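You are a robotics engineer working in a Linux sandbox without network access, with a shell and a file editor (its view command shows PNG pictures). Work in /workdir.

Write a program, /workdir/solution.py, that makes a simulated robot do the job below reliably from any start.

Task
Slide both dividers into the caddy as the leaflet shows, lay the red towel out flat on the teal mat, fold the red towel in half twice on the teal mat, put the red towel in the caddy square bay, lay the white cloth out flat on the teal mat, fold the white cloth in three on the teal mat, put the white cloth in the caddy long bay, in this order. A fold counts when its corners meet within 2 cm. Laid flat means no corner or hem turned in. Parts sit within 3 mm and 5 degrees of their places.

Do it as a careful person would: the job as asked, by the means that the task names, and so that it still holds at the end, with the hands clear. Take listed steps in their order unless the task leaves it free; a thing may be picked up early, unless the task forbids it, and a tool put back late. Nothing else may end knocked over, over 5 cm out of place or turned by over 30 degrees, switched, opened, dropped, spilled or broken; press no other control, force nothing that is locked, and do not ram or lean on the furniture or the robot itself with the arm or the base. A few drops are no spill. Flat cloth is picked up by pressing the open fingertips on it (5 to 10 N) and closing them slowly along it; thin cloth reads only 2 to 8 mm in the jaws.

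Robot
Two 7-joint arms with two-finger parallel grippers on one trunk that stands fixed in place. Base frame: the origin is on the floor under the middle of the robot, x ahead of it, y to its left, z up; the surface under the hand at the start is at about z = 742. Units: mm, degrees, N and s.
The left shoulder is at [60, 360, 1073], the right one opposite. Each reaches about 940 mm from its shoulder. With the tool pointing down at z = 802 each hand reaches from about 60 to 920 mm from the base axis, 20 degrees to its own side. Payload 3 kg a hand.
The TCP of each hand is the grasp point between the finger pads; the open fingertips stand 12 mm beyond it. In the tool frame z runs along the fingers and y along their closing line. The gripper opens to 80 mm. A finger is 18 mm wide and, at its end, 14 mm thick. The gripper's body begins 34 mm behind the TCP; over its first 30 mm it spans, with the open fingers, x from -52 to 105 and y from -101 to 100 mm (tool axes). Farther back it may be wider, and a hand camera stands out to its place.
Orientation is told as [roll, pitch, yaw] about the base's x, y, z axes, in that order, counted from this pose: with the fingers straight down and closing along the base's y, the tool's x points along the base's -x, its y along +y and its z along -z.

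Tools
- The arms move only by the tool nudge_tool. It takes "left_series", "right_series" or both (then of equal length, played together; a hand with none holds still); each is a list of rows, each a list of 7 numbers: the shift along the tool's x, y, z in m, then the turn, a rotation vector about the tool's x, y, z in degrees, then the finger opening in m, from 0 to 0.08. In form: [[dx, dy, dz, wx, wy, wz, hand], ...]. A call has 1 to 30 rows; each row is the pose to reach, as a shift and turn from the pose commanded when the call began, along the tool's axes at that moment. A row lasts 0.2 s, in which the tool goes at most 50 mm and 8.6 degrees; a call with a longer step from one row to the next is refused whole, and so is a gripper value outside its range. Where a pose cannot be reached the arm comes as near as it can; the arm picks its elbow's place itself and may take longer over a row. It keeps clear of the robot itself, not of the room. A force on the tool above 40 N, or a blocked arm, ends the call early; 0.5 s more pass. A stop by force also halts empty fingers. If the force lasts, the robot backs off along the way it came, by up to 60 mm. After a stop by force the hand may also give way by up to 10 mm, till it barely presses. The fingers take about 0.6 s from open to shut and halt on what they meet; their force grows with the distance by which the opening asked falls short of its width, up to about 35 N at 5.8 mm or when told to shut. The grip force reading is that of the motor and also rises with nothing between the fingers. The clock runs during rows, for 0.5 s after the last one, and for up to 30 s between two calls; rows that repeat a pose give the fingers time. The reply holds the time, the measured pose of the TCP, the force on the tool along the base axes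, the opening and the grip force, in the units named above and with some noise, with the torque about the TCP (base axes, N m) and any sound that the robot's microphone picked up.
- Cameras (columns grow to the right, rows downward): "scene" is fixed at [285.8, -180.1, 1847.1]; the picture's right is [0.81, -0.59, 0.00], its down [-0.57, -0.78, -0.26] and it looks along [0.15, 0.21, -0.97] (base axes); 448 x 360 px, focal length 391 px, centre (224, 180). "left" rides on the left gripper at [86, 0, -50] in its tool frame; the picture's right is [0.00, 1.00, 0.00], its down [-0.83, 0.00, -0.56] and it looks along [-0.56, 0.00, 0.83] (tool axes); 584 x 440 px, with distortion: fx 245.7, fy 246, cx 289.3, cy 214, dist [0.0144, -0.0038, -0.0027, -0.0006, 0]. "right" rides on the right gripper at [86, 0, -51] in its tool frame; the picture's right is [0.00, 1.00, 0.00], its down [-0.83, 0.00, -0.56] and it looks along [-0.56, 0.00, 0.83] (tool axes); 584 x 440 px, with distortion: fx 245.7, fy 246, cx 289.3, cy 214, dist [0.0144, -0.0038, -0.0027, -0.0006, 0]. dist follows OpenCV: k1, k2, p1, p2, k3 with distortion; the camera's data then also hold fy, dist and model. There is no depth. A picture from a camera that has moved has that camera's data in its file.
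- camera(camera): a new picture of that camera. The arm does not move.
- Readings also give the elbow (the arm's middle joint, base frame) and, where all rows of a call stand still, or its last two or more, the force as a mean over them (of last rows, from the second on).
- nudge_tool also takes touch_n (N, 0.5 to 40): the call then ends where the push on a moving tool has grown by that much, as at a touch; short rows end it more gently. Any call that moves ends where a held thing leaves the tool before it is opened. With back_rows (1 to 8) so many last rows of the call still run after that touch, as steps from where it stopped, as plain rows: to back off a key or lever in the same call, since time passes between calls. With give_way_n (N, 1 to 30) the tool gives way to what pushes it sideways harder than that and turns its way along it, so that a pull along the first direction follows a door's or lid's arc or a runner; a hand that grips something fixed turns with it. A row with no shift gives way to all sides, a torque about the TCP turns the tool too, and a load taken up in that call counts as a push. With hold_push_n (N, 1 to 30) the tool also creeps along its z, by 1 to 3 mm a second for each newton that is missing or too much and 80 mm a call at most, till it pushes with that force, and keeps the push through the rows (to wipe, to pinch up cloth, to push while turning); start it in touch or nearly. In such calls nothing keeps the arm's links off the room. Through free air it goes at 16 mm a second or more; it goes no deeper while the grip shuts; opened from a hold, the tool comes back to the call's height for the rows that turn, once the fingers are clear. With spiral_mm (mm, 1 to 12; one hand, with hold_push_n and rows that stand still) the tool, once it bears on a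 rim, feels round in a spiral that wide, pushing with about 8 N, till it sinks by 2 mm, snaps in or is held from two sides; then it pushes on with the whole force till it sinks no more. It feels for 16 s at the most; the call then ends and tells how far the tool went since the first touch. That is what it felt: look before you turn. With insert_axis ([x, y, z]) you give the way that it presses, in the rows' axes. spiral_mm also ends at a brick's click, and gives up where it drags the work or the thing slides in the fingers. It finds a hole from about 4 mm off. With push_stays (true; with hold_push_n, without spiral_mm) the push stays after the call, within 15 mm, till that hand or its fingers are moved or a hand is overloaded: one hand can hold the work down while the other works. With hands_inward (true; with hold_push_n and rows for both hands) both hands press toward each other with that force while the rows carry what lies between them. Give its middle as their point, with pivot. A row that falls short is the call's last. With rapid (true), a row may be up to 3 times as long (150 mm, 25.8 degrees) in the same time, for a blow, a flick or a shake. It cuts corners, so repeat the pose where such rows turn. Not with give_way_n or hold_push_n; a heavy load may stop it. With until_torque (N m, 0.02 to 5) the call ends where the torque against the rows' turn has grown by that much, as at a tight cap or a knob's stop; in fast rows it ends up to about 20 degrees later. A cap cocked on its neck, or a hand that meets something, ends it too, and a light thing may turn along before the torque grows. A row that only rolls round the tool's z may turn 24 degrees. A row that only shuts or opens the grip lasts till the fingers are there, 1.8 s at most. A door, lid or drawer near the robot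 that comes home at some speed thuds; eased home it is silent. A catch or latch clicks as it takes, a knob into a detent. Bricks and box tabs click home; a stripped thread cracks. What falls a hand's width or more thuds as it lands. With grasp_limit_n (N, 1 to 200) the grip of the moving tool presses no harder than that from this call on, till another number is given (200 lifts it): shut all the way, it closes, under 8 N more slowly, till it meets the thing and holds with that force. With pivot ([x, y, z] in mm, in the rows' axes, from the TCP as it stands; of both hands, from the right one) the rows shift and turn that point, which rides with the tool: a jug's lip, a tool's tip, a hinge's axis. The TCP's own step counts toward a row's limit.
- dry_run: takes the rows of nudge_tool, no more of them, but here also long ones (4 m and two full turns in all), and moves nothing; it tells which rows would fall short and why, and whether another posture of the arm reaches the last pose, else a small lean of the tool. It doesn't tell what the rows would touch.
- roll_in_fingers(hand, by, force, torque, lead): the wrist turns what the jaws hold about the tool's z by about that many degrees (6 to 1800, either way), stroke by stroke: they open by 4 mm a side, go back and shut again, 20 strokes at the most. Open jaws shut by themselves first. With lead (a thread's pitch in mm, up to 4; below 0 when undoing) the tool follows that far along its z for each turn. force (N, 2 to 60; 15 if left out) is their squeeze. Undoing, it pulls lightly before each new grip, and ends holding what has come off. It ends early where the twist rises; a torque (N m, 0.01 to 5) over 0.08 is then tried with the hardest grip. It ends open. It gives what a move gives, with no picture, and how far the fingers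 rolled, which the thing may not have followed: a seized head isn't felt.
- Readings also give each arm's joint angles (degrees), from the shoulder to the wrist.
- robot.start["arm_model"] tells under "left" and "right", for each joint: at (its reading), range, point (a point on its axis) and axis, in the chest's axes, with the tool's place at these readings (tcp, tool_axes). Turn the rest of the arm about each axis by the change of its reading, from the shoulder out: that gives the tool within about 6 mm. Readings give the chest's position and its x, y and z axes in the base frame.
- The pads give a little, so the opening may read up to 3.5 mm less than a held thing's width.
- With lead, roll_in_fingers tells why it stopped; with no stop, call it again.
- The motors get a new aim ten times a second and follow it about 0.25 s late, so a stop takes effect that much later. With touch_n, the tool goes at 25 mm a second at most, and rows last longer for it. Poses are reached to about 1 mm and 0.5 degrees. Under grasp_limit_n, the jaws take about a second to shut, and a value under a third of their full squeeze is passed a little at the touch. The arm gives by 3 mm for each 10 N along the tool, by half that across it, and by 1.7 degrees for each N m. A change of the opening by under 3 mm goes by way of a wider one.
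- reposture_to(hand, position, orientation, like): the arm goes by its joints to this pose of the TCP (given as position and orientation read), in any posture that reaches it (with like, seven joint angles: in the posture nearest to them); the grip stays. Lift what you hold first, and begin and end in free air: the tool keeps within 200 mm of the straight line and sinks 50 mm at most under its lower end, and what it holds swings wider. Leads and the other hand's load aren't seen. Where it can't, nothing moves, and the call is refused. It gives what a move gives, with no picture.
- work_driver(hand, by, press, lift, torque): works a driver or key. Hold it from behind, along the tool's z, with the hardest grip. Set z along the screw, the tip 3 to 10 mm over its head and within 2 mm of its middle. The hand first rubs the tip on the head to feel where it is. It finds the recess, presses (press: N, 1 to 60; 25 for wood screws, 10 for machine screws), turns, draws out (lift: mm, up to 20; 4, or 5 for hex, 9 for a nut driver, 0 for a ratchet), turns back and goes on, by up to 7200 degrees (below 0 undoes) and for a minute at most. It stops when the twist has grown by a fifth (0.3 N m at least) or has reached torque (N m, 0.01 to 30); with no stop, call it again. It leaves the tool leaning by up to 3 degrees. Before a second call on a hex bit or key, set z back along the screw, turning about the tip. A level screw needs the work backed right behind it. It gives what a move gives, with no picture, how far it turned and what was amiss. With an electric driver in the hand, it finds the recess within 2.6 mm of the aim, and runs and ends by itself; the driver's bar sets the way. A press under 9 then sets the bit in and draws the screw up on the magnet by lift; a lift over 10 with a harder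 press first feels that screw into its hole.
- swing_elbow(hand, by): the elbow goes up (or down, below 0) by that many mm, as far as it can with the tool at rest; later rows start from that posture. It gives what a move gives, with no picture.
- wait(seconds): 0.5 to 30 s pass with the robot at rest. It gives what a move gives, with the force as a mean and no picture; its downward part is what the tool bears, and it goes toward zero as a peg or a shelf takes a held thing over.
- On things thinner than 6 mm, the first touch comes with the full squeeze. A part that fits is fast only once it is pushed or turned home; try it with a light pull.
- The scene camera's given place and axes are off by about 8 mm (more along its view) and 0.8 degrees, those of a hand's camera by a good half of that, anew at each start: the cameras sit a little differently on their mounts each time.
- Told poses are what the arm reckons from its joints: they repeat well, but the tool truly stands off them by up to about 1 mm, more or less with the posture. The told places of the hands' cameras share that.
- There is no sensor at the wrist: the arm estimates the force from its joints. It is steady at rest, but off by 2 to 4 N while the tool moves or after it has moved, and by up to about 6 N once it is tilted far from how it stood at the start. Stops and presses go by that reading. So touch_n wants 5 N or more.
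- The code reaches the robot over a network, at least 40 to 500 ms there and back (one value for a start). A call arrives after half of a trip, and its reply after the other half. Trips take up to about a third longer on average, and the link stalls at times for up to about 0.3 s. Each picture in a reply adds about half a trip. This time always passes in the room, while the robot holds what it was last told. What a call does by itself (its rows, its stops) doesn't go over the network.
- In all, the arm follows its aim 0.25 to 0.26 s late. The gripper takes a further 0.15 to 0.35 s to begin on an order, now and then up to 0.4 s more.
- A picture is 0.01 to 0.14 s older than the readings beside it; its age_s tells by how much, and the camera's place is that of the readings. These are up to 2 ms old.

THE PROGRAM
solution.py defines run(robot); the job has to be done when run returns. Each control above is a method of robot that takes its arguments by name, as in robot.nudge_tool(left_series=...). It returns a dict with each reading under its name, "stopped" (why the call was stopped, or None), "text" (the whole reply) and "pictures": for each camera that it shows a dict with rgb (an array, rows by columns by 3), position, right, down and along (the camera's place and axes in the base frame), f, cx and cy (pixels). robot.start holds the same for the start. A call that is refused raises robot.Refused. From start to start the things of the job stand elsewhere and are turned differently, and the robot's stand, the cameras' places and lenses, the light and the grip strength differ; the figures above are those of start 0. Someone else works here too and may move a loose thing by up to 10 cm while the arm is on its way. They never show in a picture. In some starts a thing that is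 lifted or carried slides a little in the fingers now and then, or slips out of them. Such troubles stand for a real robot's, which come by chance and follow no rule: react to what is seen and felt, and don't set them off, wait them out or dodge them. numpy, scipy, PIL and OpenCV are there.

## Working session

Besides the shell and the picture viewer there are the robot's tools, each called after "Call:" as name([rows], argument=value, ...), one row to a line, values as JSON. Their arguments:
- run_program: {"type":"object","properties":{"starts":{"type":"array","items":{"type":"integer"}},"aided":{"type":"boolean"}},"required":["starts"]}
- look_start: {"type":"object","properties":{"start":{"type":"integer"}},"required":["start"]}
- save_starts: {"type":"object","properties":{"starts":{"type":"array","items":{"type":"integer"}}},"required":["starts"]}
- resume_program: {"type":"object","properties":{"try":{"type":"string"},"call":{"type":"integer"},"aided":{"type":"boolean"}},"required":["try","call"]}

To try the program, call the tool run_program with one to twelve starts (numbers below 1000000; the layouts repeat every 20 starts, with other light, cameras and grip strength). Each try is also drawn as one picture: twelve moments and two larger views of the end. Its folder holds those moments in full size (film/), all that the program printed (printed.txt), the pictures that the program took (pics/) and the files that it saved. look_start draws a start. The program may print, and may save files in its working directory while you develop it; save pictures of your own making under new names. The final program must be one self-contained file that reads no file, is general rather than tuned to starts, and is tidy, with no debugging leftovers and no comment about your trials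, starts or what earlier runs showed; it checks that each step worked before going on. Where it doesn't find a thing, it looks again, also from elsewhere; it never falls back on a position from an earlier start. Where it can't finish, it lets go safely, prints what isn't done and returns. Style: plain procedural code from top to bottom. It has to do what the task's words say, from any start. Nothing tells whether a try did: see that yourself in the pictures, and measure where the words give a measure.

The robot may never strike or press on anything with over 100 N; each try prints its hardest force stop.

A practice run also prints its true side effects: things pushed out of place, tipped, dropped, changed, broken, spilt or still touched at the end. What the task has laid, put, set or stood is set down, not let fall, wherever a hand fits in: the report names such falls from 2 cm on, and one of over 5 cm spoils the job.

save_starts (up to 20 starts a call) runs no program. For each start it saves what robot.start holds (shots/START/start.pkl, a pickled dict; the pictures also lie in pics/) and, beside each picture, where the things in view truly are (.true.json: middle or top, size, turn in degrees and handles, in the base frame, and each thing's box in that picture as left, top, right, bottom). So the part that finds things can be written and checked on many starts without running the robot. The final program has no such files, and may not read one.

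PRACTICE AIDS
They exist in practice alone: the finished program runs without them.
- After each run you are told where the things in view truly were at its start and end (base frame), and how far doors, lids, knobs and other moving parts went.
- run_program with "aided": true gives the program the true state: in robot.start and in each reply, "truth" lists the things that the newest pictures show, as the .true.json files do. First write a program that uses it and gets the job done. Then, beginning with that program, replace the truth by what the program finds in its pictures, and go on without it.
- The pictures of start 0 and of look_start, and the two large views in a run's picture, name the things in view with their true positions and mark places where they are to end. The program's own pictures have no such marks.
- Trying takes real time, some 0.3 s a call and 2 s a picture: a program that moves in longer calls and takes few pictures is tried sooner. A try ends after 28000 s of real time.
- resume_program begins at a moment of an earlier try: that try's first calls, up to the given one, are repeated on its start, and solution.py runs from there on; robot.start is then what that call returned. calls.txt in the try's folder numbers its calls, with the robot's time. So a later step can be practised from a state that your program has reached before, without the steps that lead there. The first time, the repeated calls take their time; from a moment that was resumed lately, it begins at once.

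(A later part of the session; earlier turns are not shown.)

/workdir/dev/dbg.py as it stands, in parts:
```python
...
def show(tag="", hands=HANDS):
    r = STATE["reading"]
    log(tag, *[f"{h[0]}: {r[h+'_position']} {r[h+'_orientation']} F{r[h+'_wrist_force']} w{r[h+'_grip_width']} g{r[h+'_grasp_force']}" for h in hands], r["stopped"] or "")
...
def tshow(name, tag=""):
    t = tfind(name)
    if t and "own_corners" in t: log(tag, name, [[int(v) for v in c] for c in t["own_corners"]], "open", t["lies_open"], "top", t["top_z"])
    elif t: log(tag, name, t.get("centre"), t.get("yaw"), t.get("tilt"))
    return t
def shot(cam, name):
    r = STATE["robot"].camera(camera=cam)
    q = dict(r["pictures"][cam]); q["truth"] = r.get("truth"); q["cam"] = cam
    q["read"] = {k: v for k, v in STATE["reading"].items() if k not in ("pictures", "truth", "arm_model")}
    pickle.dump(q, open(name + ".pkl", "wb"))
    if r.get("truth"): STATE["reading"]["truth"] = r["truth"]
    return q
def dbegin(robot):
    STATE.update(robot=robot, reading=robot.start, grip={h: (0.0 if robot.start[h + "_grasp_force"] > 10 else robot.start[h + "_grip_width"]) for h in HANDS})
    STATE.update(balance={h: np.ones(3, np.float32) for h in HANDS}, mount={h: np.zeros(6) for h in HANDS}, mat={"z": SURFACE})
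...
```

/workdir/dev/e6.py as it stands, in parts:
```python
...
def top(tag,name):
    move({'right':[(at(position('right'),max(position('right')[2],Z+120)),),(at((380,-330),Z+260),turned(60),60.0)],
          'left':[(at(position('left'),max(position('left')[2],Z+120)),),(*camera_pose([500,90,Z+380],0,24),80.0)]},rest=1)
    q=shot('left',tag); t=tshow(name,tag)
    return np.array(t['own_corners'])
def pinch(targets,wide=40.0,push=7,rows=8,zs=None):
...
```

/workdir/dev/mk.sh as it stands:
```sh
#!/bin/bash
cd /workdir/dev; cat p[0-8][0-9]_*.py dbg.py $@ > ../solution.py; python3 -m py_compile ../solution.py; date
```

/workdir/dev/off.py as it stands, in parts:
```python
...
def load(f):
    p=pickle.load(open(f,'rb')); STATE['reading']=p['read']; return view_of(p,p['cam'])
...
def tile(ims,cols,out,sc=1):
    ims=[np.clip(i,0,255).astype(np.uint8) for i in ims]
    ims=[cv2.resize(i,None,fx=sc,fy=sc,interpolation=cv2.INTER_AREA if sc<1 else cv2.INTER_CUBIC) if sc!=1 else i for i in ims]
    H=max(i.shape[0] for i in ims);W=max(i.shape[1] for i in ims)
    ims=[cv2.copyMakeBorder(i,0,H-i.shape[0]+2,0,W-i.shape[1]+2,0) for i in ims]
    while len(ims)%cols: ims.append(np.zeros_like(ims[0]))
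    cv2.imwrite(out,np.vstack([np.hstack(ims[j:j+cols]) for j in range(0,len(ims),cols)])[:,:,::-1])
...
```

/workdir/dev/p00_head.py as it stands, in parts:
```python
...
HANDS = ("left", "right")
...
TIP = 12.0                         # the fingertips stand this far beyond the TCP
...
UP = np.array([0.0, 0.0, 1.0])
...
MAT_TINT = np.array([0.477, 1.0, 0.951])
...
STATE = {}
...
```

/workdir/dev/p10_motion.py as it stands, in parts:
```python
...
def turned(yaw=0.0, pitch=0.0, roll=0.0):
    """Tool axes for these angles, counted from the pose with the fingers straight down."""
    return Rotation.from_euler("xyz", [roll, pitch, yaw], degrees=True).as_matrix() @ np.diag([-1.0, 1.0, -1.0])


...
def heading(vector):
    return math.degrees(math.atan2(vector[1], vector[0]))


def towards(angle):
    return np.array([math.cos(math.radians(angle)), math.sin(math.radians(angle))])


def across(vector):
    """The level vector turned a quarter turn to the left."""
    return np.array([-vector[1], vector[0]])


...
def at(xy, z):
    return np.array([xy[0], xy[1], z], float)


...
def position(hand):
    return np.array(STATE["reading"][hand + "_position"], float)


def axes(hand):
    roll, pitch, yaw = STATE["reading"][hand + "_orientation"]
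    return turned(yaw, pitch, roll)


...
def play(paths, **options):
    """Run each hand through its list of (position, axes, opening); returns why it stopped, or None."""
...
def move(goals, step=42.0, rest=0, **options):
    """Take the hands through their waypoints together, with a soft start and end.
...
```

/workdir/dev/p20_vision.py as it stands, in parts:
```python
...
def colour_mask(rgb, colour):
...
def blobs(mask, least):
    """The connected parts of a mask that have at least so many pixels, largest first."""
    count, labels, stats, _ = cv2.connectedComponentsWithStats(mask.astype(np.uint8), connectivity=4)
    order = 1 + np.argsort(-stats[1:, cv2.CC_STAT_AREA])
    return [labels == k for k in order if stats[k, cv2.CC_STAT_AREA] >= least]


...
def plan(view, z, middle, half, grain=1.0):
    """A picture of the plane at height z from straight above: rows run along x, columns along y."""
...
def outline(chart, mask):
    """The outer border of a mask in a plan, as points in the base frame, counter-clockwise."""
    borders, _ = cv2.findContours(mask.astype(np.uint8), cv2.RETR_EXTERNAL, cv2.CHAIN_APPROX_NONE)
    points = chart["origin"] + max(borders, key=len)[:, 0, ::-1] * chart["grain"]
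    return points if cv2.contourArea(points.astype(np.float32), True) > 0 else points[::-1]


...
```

View /workdir/v/a.png

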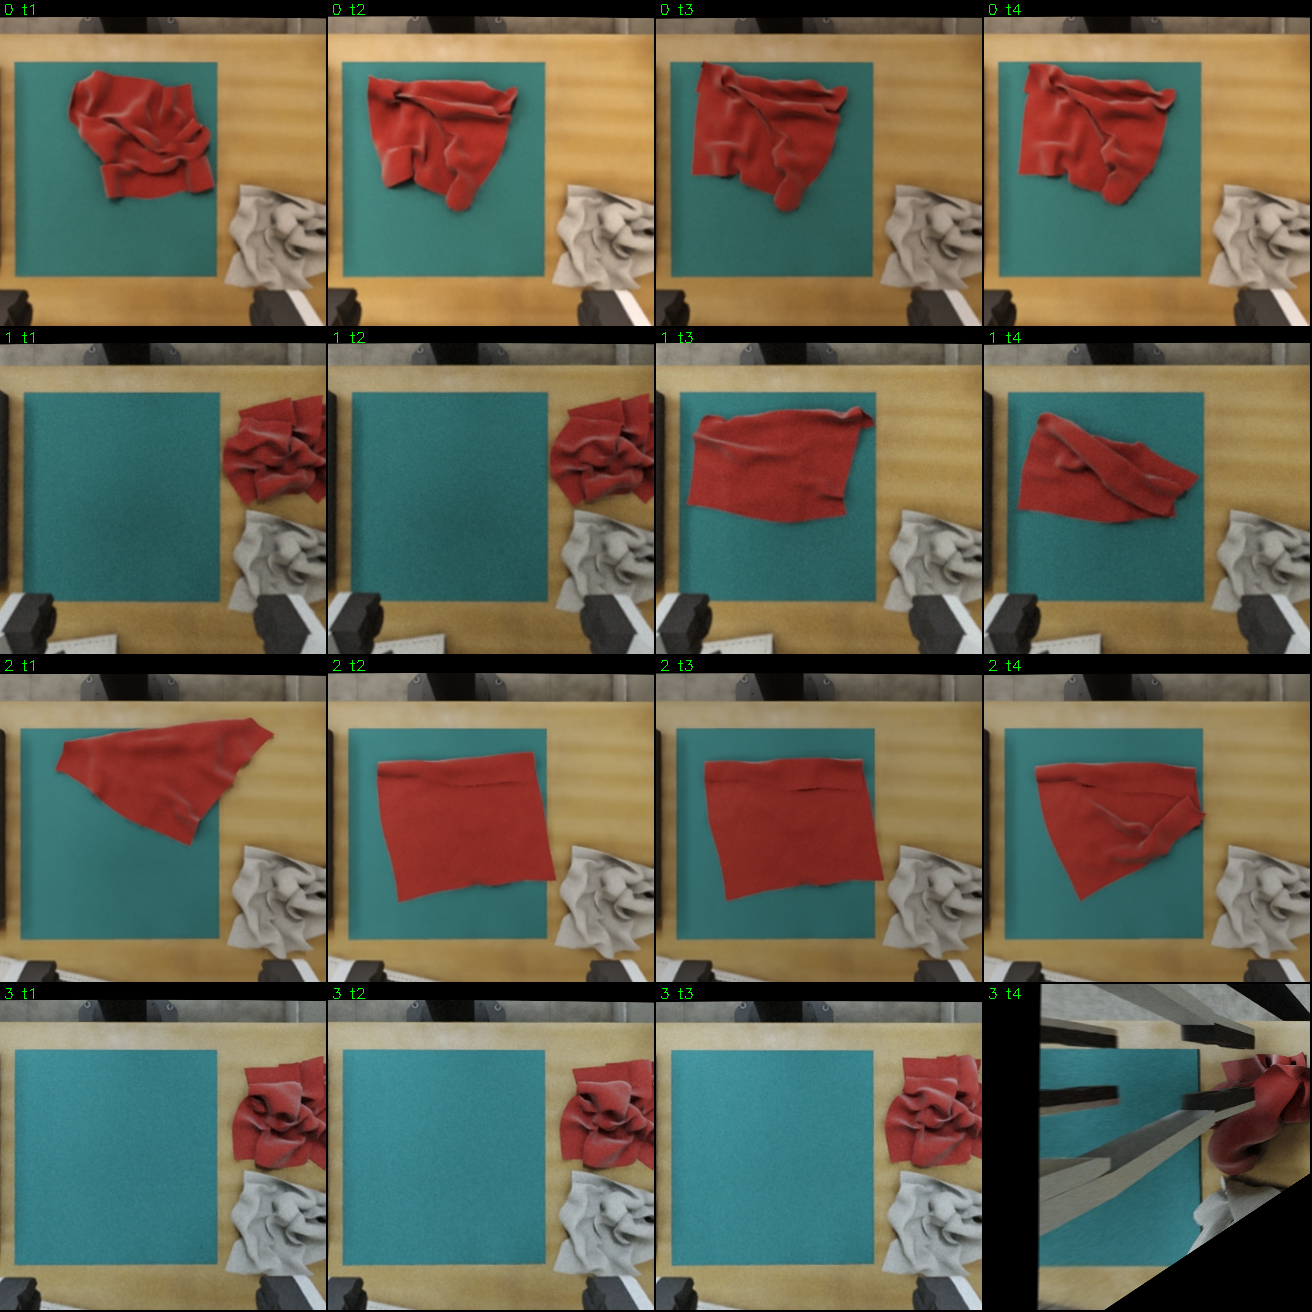

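View /workdir/v/b.png

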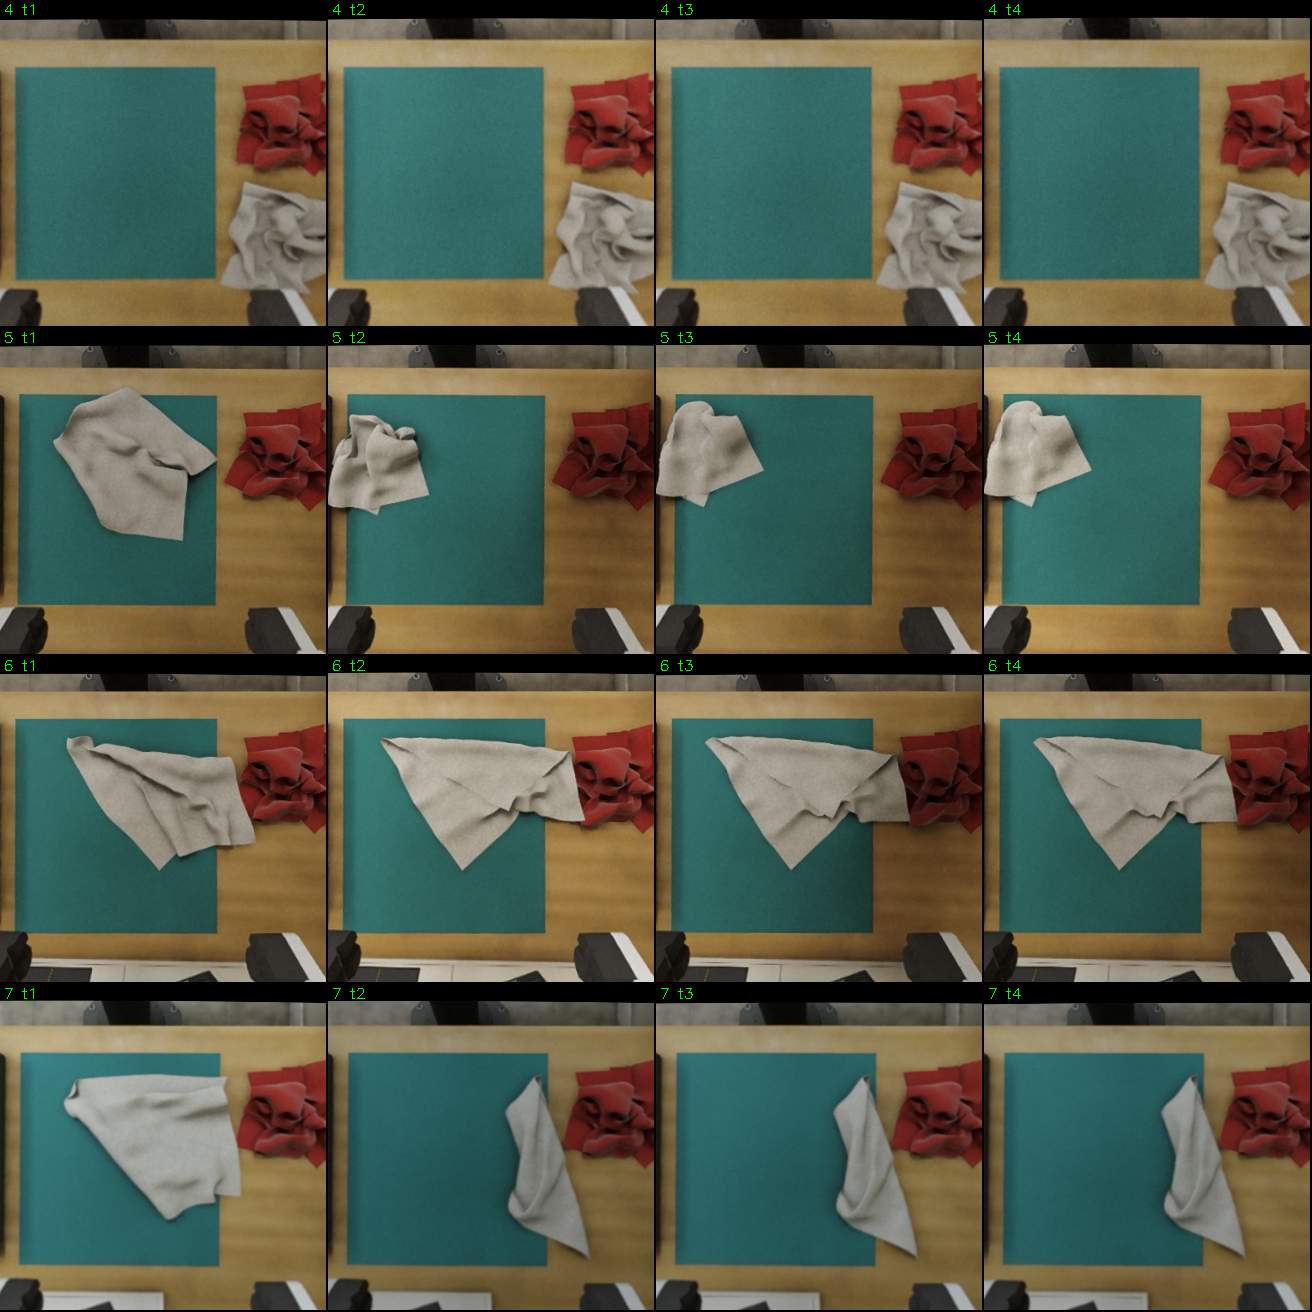

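```bash
cd /workdir; for s in 2 6; do echo == $s; grep -v hover runs/007_start$s/log.txt | sed 's/ \[[-0-9.]*, [-0-9.]*, [-0-9.]*\] F/ F/g' | cut -c1-200; done; for s in 4 5 7; do echo == $s; grep -E 'pinched|stopped' runs/007_start$s/log.txt | sed 's/ \[[-0-9.]*, [-0-9.]*, [-0-9.]*\] F/ F/g' | cut -c1-220; done; ls runs/007_start2 runs/007_start2/film
```

```text
== 2
[3|5]  red towel [[382, 377, 753], [386, 243, 742], [508, 230, 749], [533, 359, 741]] open 0.3 top 790.0
[12|31] pinched l: [495.2, 249.5, 754.7] F[-2.7, 1.0, 6.9] w2.2 g24.3 
[18|93] dragged l: [407.9, -29.6, 765.9] F[0.0, -0.7, -0.5] w2.2 g24.0 
[23|108] t1 red towel [[366, 288, 747], [480, 138, 743], [424, -63, 745], [545, 153, 744]] open 0.6 top 765.0
[23|108] pair [545.0, 153.0] [424.0, -63.0] -29.3
[36|141] pinched l: [518.1, 154.6, 756.0] F[-1.5, -0.6, 4.6] w2.2 g24.2 r: [408.8, -39.7, 756.2] F[-1.6, 0.7, 7.6] w8.3 g21.6 
[39|154] up l: [559.3, 170.9, 1019.5] F[-1.0, -1.2, 0.1] w2.5 g24.4 r: [560.9, -51.7, 1018.7] F[0.1, 0.7, -2.2] w2.5 g7.6 
[40|159] stretched l: [560.0, 178.4, 1020.3] F[-0.4, -2.7, -2.3] w2.5 g24.5 r: [560.2, -58.2, 1020.9] F[-0.2, 3.6, -0.8] w2.5 g7.1 stopped in row 5 (right hand): the force on the tool changed by as mu
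[40|159] gap 230.6
[47|185] laid l: [408.9, 175.6, 760.5] F[-0.3, -1.9, -1.4] w2.2 g24.5 r: [409.4, -56.1, 759.8] F[0.6, 1.9, -1.1] w2.2 g23.7 
[54|199] t2 red towel [[601, 215, 741], [635, -39, 743], [432, -71, 745], [443, 180, 745]] open 0.8 top 757.0
[54|199] pair [443.0, 180.0] [432.0, -71.0] -2.5
[65|229] pinched l: [466.2, 166.5, 757.0] F[1.6, 0.5, 4.0] w0.0 g17.7 r: [457.3, -59.6, 756.5] F[-2.6, -1.0, 10.1] w0.0 g18.4 
[68|236] up l: [558.4, 173.7, 1019.6] F[-1.1, -0.9, -0.7] w0.0 g18.1 r: [559.3, -52.9, 1019.1] F[0.4, 0.2, -2.0] w0.0 g19.0 
[70|239] stretched l: [560.4, 189.7, 1022.6] F[-0.1, -1.8, -0.8] w0.0 g18.9 r: [560.6, -70.3, 1021.8] F[0.3, -0.1, -1.0] w0.0 g19.0 
[70|239] gap 254.0
[76|249] laid l: [408.4, 186.9, 759.1] F[-0.3, 0.0, -1.1] w0.0 g18.1 r: [409.4, -67.2, 759.2] F[0.9, 0.8, -0.3] w0.0 g19.4 
[82|263] t3 red towel [[601, 215, 741], [633, -40, 743], [442, -73, 747], [457, 178, 745]] open 0.8 top 759.0
[93|288] pinched l: [579.7, 197.7, 756.0] F[-1.4, -0.1, 7.9] w7.9 g23.6 r: [608.7, -32.5, 755.7] F[-2.2, -1.1, 8.5] w0.0 g17.2 
[97|304] folded l: [482.5, 171.6, 759.4] F[0.8, -0.8, 4.6] w2.2 g9.6 r: [463.5, -56.5, 757.9] F[0.0, 0.6, -0.4] w0.0 g17.3 
[109|337] t4 red towel [[493, 199, 761], [633, 2, 743], [444, -66, 745], [468, 182, 745]] open 0.6 top 768.0
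== 6
[3|6]  white cloth [[575, 381, 741], [577, 242, 741], [705, 211, 741], [681, 391, 741]] open 0.4 top 792.0
[14|38] pinched l: [690.1, 229.2, 754.6] F[-1.8, -0.4, 7.0] w1.8 g38.1 
[22|107] dragged l: [409.9, -29.9, 767.8] F[-0.8, 1.6, -0.7] w1.5 g38.3 
[27|123] t1 white cloth [[552, 262, 741], [510, 163, 746], [387, -34, 749], [595, 108, 743]] open 0.6 top 772.0
[27|123] pair [510.0, 163.0] [387.0, -34.0] -32.0
[38|166] pinched l: [526.3, 138.6, 756.6] F[0.8, 1.0, 7.7] w1.8 g37.9 r: [413.6, -36.6, 755.1] F[-2.6, -2.0, 11.7] w1.5 g38.2 
[42|189] up l: [559.4, 165.0, 1038.9] F[-2.0, 0.7, -2.3] w1.8 g38.0 r: [559.7, -43.6, 1040.7] F[0.0, 1.7, 0.1] w1.5 g37.9 
[44|198] stretched l: [559.1, 181.9, 1040.0] F[0.7, -4.3, -1.1] w1.8 g38.4 r: [559.9, -61.6, 1041.9] F[-0.2, 2.5, 0.6] w1.5 g37.9 stopped in row 8 (right hand): the force on the tool changed by as muc
[44|198] gap 237.5
[50|234] laid l: [408.8, 179.5, 760.2] F[0.7, -1.0, 0.4] w1.8 g38.1 r: [408.2, -59.0, 760.8] F[-0.5, 4.2, 3.2] w1.5 g38.1 
[56|254] t2 white cloth [[516, 255, 760], [595, 69, 746], [392, -60, 747], [502, 139, 774]] open 0.6 top 774.0
[56|254] pair [502.0, 139.0] [392.0, -60.0] -28.9
[69|300] pinched l: [517.0, 116.1, 756.5] F[-4.7, 1.8, 11.1] w0.0 g29.6 r: [418.5, -60.8, 755.2] F[-1.7, 1.4, 3.4] w0.0 g27.4 
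[73|309] up l: [558.6, 163.0, 1038.7] F[0.4, -1.0, -2.9] w0.0 g29.2 r: [559.3, -40.2, 1040.5] F[-0.1, 2.1, 1.6] w0.0 g27.9 
[76|312] stretched l: [560.0, 200.7, 1042.2] F[0.7, -1.9, -1.2] w0.0 g29.4 r: [560.5, -80.1, 1043.1] F[0.2, -1.7, 0.4] w0.0 g27.8 
[76|312] gap 274.8
[82|324] laid l: [408.6, 197.6, 760.7] F[-1.1, 1.0, -0.5] w0.0 g29.7 r: [408.7, -78.4, 759.3] F[-0.2, 0.3, 1.6] w0.0 g27.6 
[89|341] t3 white cloth [[517, 256, 752], [594, 70, 746], [394, -66, 744], [513, 134, 755]] open 0.6 top 760.0
[99|366] pinched l: [504.9, 227.1, 755.0] F[0.0, -1.5, 0.0] w15.3 g0.0 r: [579.0, 56.3, 759.7] F[-1.6, 1.3, -0.5] w15.0 g0.1 stopped in row 10 (right hand): the arm was blocked; the commanded pose is 
[100|371] folded l: [504.7, 227.5, 755.3] F[0.6, -0.3, -1.0] w4.5 g0.0 r: [579.0, 56.8, 760.0] F[0.0, 0.6, 2.1] w0.0 g29.2 stopped in row 2 (left hand): the arm was blocked (arm near the other arm); t
[106|396] t4 white cloth [[519, 258, 743], [594, 70, 746], [394, -66, 744], [512, 134, 758]] open 0.6 top 761.0
== 4
[14|39] pinched l: [588.7, 360.2, 759.3] F[0.0, -0.3, 7.8] w0.0 g21.2 
[34|69] pinched l: [654.0, 374.9, 790.8] F[1.0, -0.6, 0.3] w25.0 g0.1 r: [659.1, 178.7, 811.0] F[0.3, 0.2, 0.5] w25.0 g0.1 
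[64|107] pinched l: [655.0, 375.2, 801.5] F[0.5, -1.0, -0.5] w30.0 g0.0 r: [657.4, 179.8, 814.5] F[0.5, -0.4, 1.0] w30.0 g0.1 
[92|142] pinched l: [597.9, 386.0, 780.4] F[0.2, 0.0, 0.2] w40.0 g0.0 r: [590.0, 243.6, 789.1] F[0.7, -0.2, 0.1] w40.0 g0.1 
== 5
[13|38] pinched l: [589.7, 254.6, 754.8] F[1.1, -0.8, 5.9] w2.0 g23.1 
[36|130] pinched l: [472.9, 183.6, 755.9] F[0.0, 0.7, -0.1] w6.5 g0.3 r: [432.3, 57.1, 756.0] F[1.0, 0.1, 2.4] w20.5 g0.0 stopped in row 11 (right hand): the held thing left the tool; the commanded pose is now the measur
[70|233] pinched l: [509.5, 5.4, 806.0] F[1.1, 0.1, -0.5] w0.0 g17.7 r: [513.9, -92.0, 816.2] F[0.5, 0.3, 1.0] w0.0 g18.0 
[73|237] up l: [568.5, 111.7, 1035.4] F[5.7, 4.5, -1.5] w0.0 g0.0 r: [552.2, 6.2, 1037.9] F[-1.8, -7.6, -1.1] w0.0 g17.8 stopped in row 10 (left hand): the force on the tool passed its limit at 80 N (the readings are fro
[97|280] hover l: [494.7, 14.1, 855.3] F[0.3, 0.3, 0.4] w28.0 g0.0 r: [444.2, -81.2, 851.6] F[1.7, -0.8, -0.7] w28.0 g0.0 stopped in row 18 (right hand): the arm was blocked; the commanded pose is now the measured one
[102|290] pinched l: [494.4, 16.7, 812.2] F[0.1, -0.7, -0.6] w0.0 g18.6 r: [446.8, -82.8, 827.0] F[0.6, 0.9, -0.8] w0.0 g18.1 stopped in row 13 (right hand): the arm was blocked (hand on the other arm); the commanded pos
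== 7
[13|24] pinched l: [673.1, 375.7, 753.9] F[1.9, -0.6, 6.8] w1.2 g42.1 
[42|149] pinched l: [413.3, 196.8, 756.8] F[-0.6, 0.0, 5.7] w1.7 g42.3 r: [433.1, -10.0, 755.3] F[0.2, 0.7, 7.1] w0.0 g32.4 
[71|238] hover l: [627.0, 208.8, 903.6] F[-0.3, -0.9, 0.8] w27.8 g0.1 r: [496.8, 27.1, 889.9] F[-1.1, 0.1, -0.6] w28.1 g0.1 stopped in row 16 (left hand): the arm was blocked (upper arm on something outside); the command
[81|253] pinched l: [637.2, 225.8, 841.6] F[2.5, -1.4, 1.5] w0.0 g32.9 r: [511.0, 71.8, 811.8] F[0.1, 0.8, 2.0] w0.0 g32.4 
[107|311] hover l: [634.7, 223.5, 873.5] F[1.5, -1.4, 0.3] w28.1 g0.1 r: [514.8, 91.7, 863.9] F[-0.8, -0.8, 0.4] w28.1 g0.0 stopped in row 19 (left hand): the arm was blocked (upper arm on something outside); the command
[114|326] pinched l: [637.3, 226.2, 840.4] F[1.0, -0.4, 0.8] w0.0 g32.7 r: [514.7, 91.0, 825.6] F[-0.2, 1.7, 0.5] w0.0 g32.8 
[116|333] folded l: [645.0, 240.9, 815.6] F[1.1, -2.8, 0.5] w0.0 g32.1 r: [530.2, 140.8, 808.4] F[-0.4, -0.3, -1.2] w0.0 g32.8 stopped in row 5 (left hand): the arm was blocked (upper arm on something outside); the comma
runs/007_start2:
calls.txt
film
film.png
foldl.pkl
hang40.pkl
hang69.pkl
log.txt
pics
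printed.txt
solution.py
t0.pkl
t1.pkl
t2.pkl
t3.pkl
t4.pkl

runs/007_start2/film:
00_0s.png
01_12s.png
02_18s.png
03_30s.png
04_41s.png
05_47s.png
06_60s.png
07_65s.png
08_76s.png
09_89s.png
10_97s.png
11_109s.png
```

```bash
cd /workdir; cat runs/007_start2/calls.txt | cut -c1-110 | head -24; cd dev
cat > e7.py <<'E'
Z=742.0
def trial(tag,h,xy,yaw,wide,push,rows,lift=50):
    move({h:[(at(position(h),max(position(h)[2],Z+70)),),(at(xy,Z+70),turned(yaw),wide),(at(xy,Z+TIP+10),)]},rest=1)
    play({h:[(position(h),axes(h),wide)]*6},hold_push_n=push); show(tag+' down',[h]); shot(h,tag+'a')
    play({h:[(position(h),axes(h),wide*(1-0.5*(k+1)/rows*2)) for k in range(rows//2)]},hold_push_n=push); show(tag+' half',[h]); shot(h,tag+'b')
    play({h:[(position(h),axes(h),wide*(0.5-(k+1)/rows)) for k in range(rows//2)]+[(position(h),axes(h),0.0)]*2},hold_push_n=push); show(tag+' shut',[h]); shot(h,tag+'c')
    p=position(h)
    move({h:(p+lift*UP,)},step=15.0,rest=1); show(tag+' up',[h]); shot(h,tag+'d')
    move({h:(at(p,Z+TIP+5),)},step=15.0,rest=1)
    play({h:[(position(h),axes(h),wide)]*2+[(position(h)+UP*k,axes(h),wide) for k in (5,15,30,45)]}); shot(h,tag+'e'); tshow('red towel')
def run(robot):
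    dbegin(robot)
    move({'left':(at((400,400),1000),turned())})
    trial('A','right',(608,-22),95,40.0,7,8)
    trial('B','right',(595,60),95,60.0,7,16)
    move({'right':[(at(position('right'),900),),(at((400,-400),1000),turned())]})
    trial('C','left',(590,190),-82,50.0,7,12)
    trial('D','left',(560,120),-82,40.0,12,12)
E
./mk.sh e7.py
```

```text
1 2.8 s nudge_tool
2 3.0 s camera
3 5.7 s nudge_tool
4 7.8 s nudge_tool
5 11.9 s nudge_tool
6 17.8 s nudge_tool
7 20.2 s nudge_tool
8 22.9 s nudge_tool
9 23.1 s camera
10 27.9 s nudge_tool
11 30.1 s nudge_tool
12 35.6 s nudge_tool
13 38.7 s nudge_tool
14 40.4 s nudge_tool
15 40.6 s camera
16 47.0 s nudge_tool
17 49.5 s nudge_tool
18 53.5 s nudge_tool
19 53.7 s camera
20 57.9 s nudge_tool
21 60.0 s nudge_tool
22 65.0 s nudge_tool
23 67.9 s nudge_tool
24 69.8 s nudge_tool
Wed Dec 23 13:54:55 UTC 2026
```

Call:
resume_program(try="007_start2", call=19, aided=true)

```text
start 2: the program ran to its end; ended at 139 s after 50 calls; force stops 0; side effects: none; picture: runs/008_start2/film.png
truly, at the start (base frame, mm): long divider middle [510.0, 476.0, 769.0], turned -90.0 degrees; short divider middle [510.0, 417.0, 769.0], turned -90.0 degrees; red towel middle [449.0, 310.0, 756.0], its own corners [[382.0, 377.0, 753.0], [386.0, 243.0, 742.0], [508.0, 230.0, 749.0], [533.0, 359.0, 741.0]], 31% lying open; teal mat top [525.0, 40.0, 742.0], turned -90.0 degrees; caddy square bay top [458.0, -232.0, 744.0], turned -90.0 degrees; white cloth middle [624.0, 300.0, 755.0], its own corners [[575.0, 381.0, 741.0], [577.0, 242.0, 741.0], [705.0, 212.0, 741.0], [681.0, 391.0, 741.0]], 36% lying open; caddy long bay top [510.0, -382.0, 744.0], turned -90.0 degrees; caddy middle [510.0, -295.0, 760.0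], turned -90.0 degrees
truly, at the end (base frame, mm): long divider middle [510.0, 476.0, 769.0], turned -90.0 degrees; short divider middle [510.0, 417.0, 769.0], turned -90.0 degrees; red towel middle [527.0, 64.0, 749.0], its own corners [[610.0, 170.0, 743.0], [615.0, 31.0, 745.0], [469.0, -72.0, 746.0], [498.0, 176.0, 745.0]], 62% lying open; teal mat top [525.0, 40.0, 742.0], turned -90.0 degrees; caddy square bay top [458.0, -232.0, 744.0], turned -90.0 degrees; white cloth middle [624.0, 300.0, 755.0], its own corners [[575.0, 382.0, 741.0], [575.0, 240.0, 741.0], [705.0, 212.0, 741.0], [681.0, 391.0, 741.0]], 36% lying open; caddy long bay top [510.0, -382.0, 744.0], turned -90.0 degrees; caddy middle [510.0, -295.0, 760.0], turned -90.0 degrees; leaflet middle [861.0, 28.0, 873.0], turned -104.0 degrees
```

```bash
cd /workdir; cut -c1-170 runs/008_start2/log.txt; cat > /tmp/t2.py <<'E'
exec(open('/workdir/dev/off.py').read())
ims=[]
for s in 'ABCD':
    for t in 'abcde':
        p=pickle.load(open(f'runs/008_start2/{s}{t}.pkl','rb')); im=np.ascontiguousarray(p['rgb'][170:400,150:430]); cv2.putText(im,s+t,(3,14),0,0.5,(0,255,0),1); ims.append(im)
tile(ims,5,'v/a.png',1.1)
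E
python3 /tmp/t2.py
```

```text
[62|249] A down r: [606.8, -22.3, 755.8] [0.1, 0.2, 95.4] F[-3.3, -1.4, 6.8] w40.0 g0.1 
[64|257] A half r: [607.6, -21.9, 755.7] [0.0, 0.1, 95.3] F[-1.7, 0.2, 8.1] w20.5 g3.1 
[67|274] A shut r: [607.4, -21.9, 755.8] [-0.1, 0.0, 95.2] F[-1.4, -0.2, 6.0] w10.1 g22.2 
[69|287] A up r: [606.7, -21.9, 802.6] [-0.1, 0.1, 95.2] F[-0.2, -0.1, -1.8] w2.9 g3.8 
[74|312]  red towel [[613, 197, 743], [639, -32, 743], [451, -76, 745], [451, 174, 745]] open 0.8 top 769.0
[78|327] B down r: [595.5, 59.9, 755.2] [0.7, -0.1, 95.1] F[-2.5, -1.3, 8.0] w60.8 g1.1 
[83|350] B half r: [594.3, 61.0, 755.4] [0.2, -0.3, 94.9] F[-3.6, 0.1, 7.0] w31.3 g2.4 
[87|375] B shut r: [594.0, 61.3, 755.5] [0.2, -0.1, 95.2] F[-3.6, 2.2, 6.3] w3.2 g7.8 
[90|385] B up r: [594.8, 59.7, 801.0] [0.1, 0.0, 95.1] F[-0.1, 1.4, -0.9] w2.9 g7.1 
[94|409]  red towel [[638, 163, 743], [615, 29, 750], [464, -75, 745], [474, 173, 745]] open 0.7 top 775.0
[104|429] C down l: [592.5, 191.8, 756.0] [-0.2, 0.1, -81.7] F[-1.8, -0.7, 6.6] w50.4 g0.9 
[108|445] C half l: [590.7, 191.4, 755.9] [-0.2, 0.0, -81.7] F[-5.7, -1.7, 6.6] w25.9 g3.4 
[110|461] C shut l: [592.2, 192.0, 756.1] [0.2, 0.0, -81.6] F[-3.1, -0.6, 6.5] w0.0 g19.4 
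[112|471] C up l: [592.1, 192.3, 803.6] [0.3, 0.1, -81.6] F[0.0, -0.2, -0.2] w0.0 g18.6 
[117|484]  red towel [[651, 150, 743], [616, 29, 751], [468, -72, 746], [496, 177, 745]] open 0.7 top 775.0
[121|500] D down l: [560.2, 119.5, 756.0] [0.3, -0.1, -82.1] F[-0.9, -0.6, 10.6] w40.0 g0.8 
[123|513] D half l: [560.7, 118.8, 755.7] [0.2, 0.1, -82.1] F[-1.3, -0.8, 12.7] w20.9 g4.1 
[131|547] D shut l: [561.2, 118.6, 755.9] [0.5, -0.1, -82.1] F[1.3, -1.1, 12.4] w2.2 g10.9 
[133|559] D up l: [560.5, 118.9, 799.9] [0.3, 0.0, -82.1] F[-1.3, -1.1, -2.6] w2.2 g11.1 
[138|590]  red towel [[610, 170, 743], [615, 31, 745], [469, -72, 746], [498, 176, 745]] open 0.6 top 774.0
```

View /workdir/v/a.png

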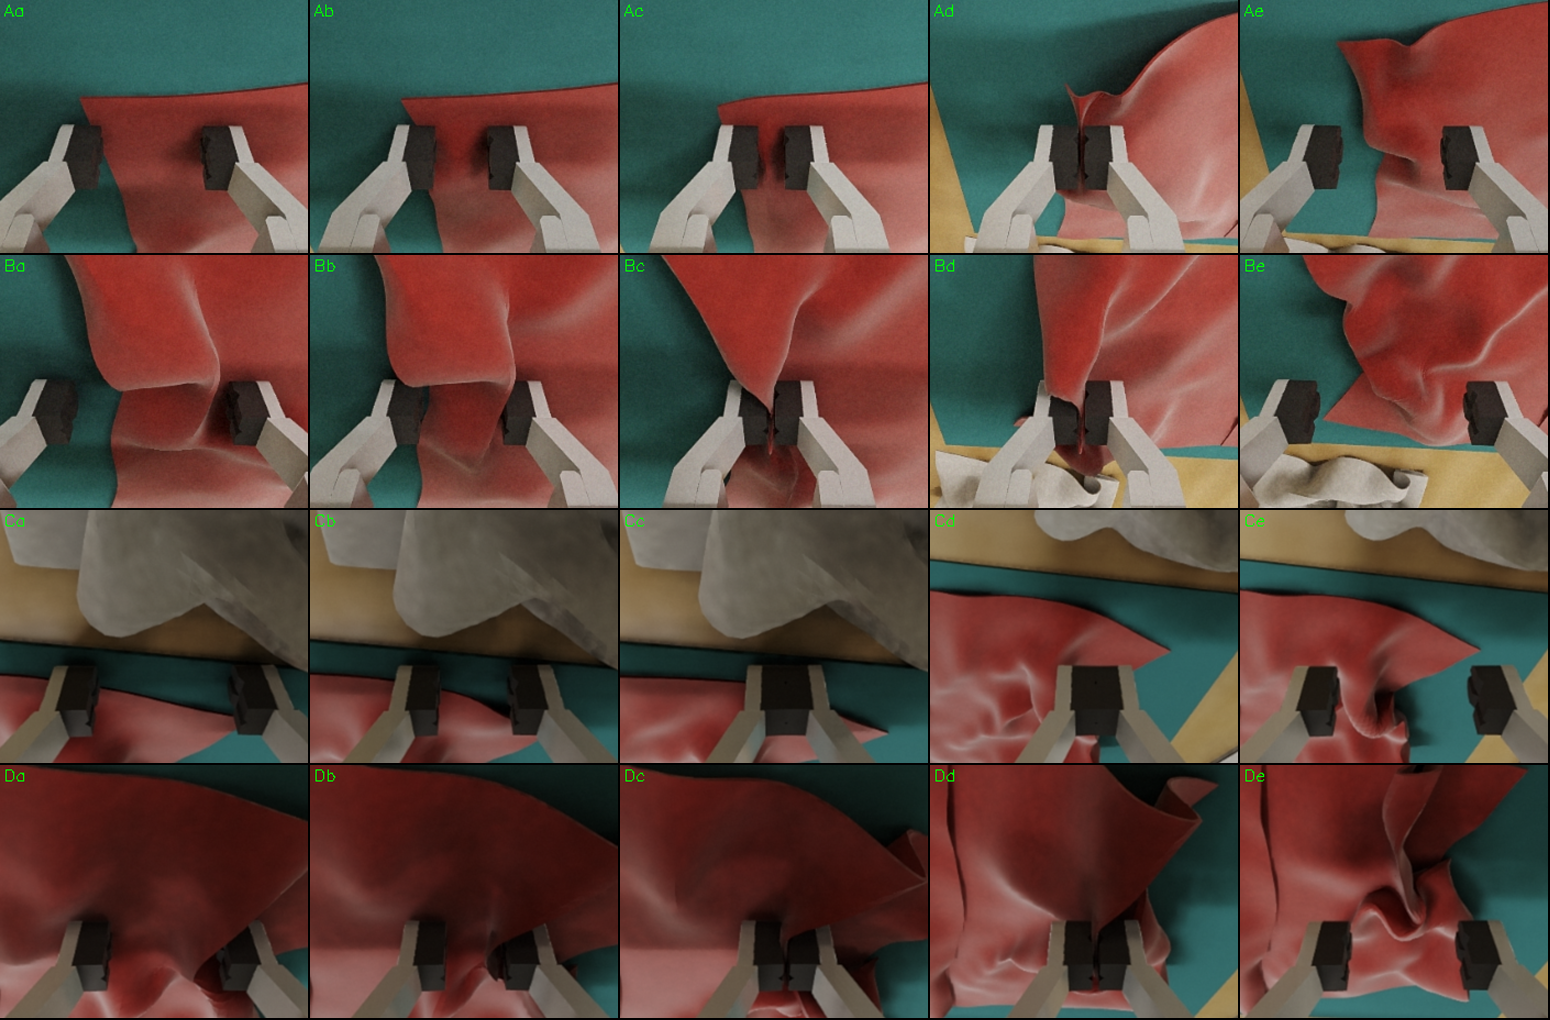

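```bash
cd /workdir/dev
cat > p50_cloth_seeing.py <<'E'


# ---------------------------------------------------------------- seeing cloth

def cloth_mask(chart, colour):
    """The cloth in a plan of the bench: the largest patch of its colour, with holes filled."""
    if colour == "red":
        mask = colour_mask(chart["rgb"], "red")
    else:
        rows, columns = np.indices(chart["seen"].shape)
        places = chart["origin"] + np.stack([rows, columns], axis=-1) * chart["grain"]
        mask = colour_mask(chart["rgb"], "grey") & over_bench(places)
    mask = ndimage.binary_opening(mask & chart["seen"], iterations=2)
    parts = blobs(mask, 5000 / chart["grain"] ** 2)
    return ndimage.binary_fill_holes(parts[0]) if parts else None


def over_bench(places):
    return (places[..., 0] > 322) & (places[..., 0] < 730) & (places[..., 1] > -138)


def resampled(border, spacing=1.0):
    """A closed line, smoothed and with evenly spaced points."""
    border = ndimage.gaussian_filter1d(border.astype(float), 1.2, axis=0, mode="wrap")
    loop = np.vstack([border, border[:1]])
    run = np.concatenate([[0.0], np.cumsum(np.linalg.norm(np.diff(loop, axis=0), axis=1))])
    marks = np.arange(0, run[-1], spacing)
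    return np.column_stack([np.interp(marks, run, loop[:, k]) for k in (0, 1)])


def corners_of(border):
    """The tips of an outline, in order round it, each with the two edges that leave it and a mark for how like a true corner it is."""
    count = len(border)
    ahead, behind = np.roll(border, -14, axis=0) - border, border - np.roll(border, 14, axis=0)
    bend = np.degrees(np.arctan2(behind[:, 0] * ahead[:, 1] - behind[:, 1] * ahead[:, 0], np.sum(ahead * behind, axis=1)))
    corners = []
    for k in np.flatnonzero((bend > 42) & (bend == ndimage.maximum_filter1d(bend, 25, mode="wrap"))):
        edges, waviness = [], 0.0
        for way in (1, -1):
            points = border[(k + way * np.arange(4, 30)) % count]
            direction = np.linalg.svd(points - points.mean(axis=0), full_matrices=False)[2][0]
            direction *= np.sign(direction @ (points[-1] - points[0]))
            edges.append((points.mean(axis=0), direction))
            waviness += np.std((points - points.mean(axis=0)) @ across(direction))
        angle = (heading(edges[1][1]) - heading(edges[0][1])) % 360
        tip, bluntness = border[k], 10.0
        if 30 < angle < 140:
            meeting = edges[0][0] + edges[0][1] * np.linalg.solve(np.column_stack([edges[0][1], -edges[1][1]]), edges[1][0] - edges[0][0])[0]
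            bluntness = np.linalg.norm(meeting - tip)
            tip = meeting if bluntness < 4 else tip
        flaw = abs(angle - 88) / 25 + waviness / 1.5 + max(bluntness - 2, 0) / 4
        corners.append({"tip": tip, "index": k, "angle": angle, "inward": towards(heading(edges[0][1]) + angle / 2), "flaw": flaw})
    return corners
E
cd /workdir; cat > /tmp/t2.py <<'E'
exec(open('/workdir/dev/off.py').read())
def bal(f):
    STATE['balance']={h:np.ones(3,np.float32) for h in HANDS}
    v=load(f); m=colour_mask(v['rgb'],'teal')
    if m.sum()>500:
        tint=np.median(v['rgb'][m],axis=0); STATE['balance']['left']=np.float32(MAT_TINT*tint[1]/tint)
    return load(f)
ims=[]
items=[(f'runs/007_start{s}/t0.pkl',c) for s in (0,1,2) for c in ('red','white')]+[(f'runs/007_start{s}/t0.pkl','white') for s in (3,4,5,6)]+[(f'runs/007_start{s}/{t}.pkl','red' if s<4 else 'white') for s,t in ((0,'t1'),(0,'t2'),(1,'t3'),(2,'t1'),(2,'t2'),(5,'t1'),(5,'t3'),(6,'t1'),(6,'t2'),(7,'t1'))]
for f,col in items:
    v=bal(f); c=plan(v,743,(520,190),330,1.0); m=cloth_mask(c,col)
    im=np.ascontiguousarray(np.clip(c['rgb']*1.3,0,255).astype(np.uint8))
    b=resampled(outline(c,m)); cs=corners_of(b)
    P=lambda p:tuple(int(x) for x in (p-c['origin'])[::-1])
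    for p in b[::3]: cv2.circle(im,P(p),0,(255,255,0))
    for k in cs:
        cv2.line(im,P(k['tip']),P(k['tip']+20*k['inward']),(0,0,255),1); cv2.putText(im,'%.1f'%k['flaw'],tuple(np.array(P(k['tip']-14*k['inward']))+[-10,4]),0,0.4,(255,255,255),1)
    t=[t for t in pickle.load(open(f,'rb'))['truth'] if t['name'].startswith(col)][0]
    for p in t['own_corners']: cv2.circle(im,P(np.array(p[:2])),4,(0,255,0))
    ce=P((b.min(0)+b.max(0))/2); R=130 if 't0' in f else 185
    ims.append(cv2.resize(cv2.getRectSubPix(im,(2*R,2*R),ce),(310,310),interpolation=cv2.INTER_AREA))
tile(ims,5,'v/a.png')
E
python3 /tmp/t2.py
```

```text
(no output)
```

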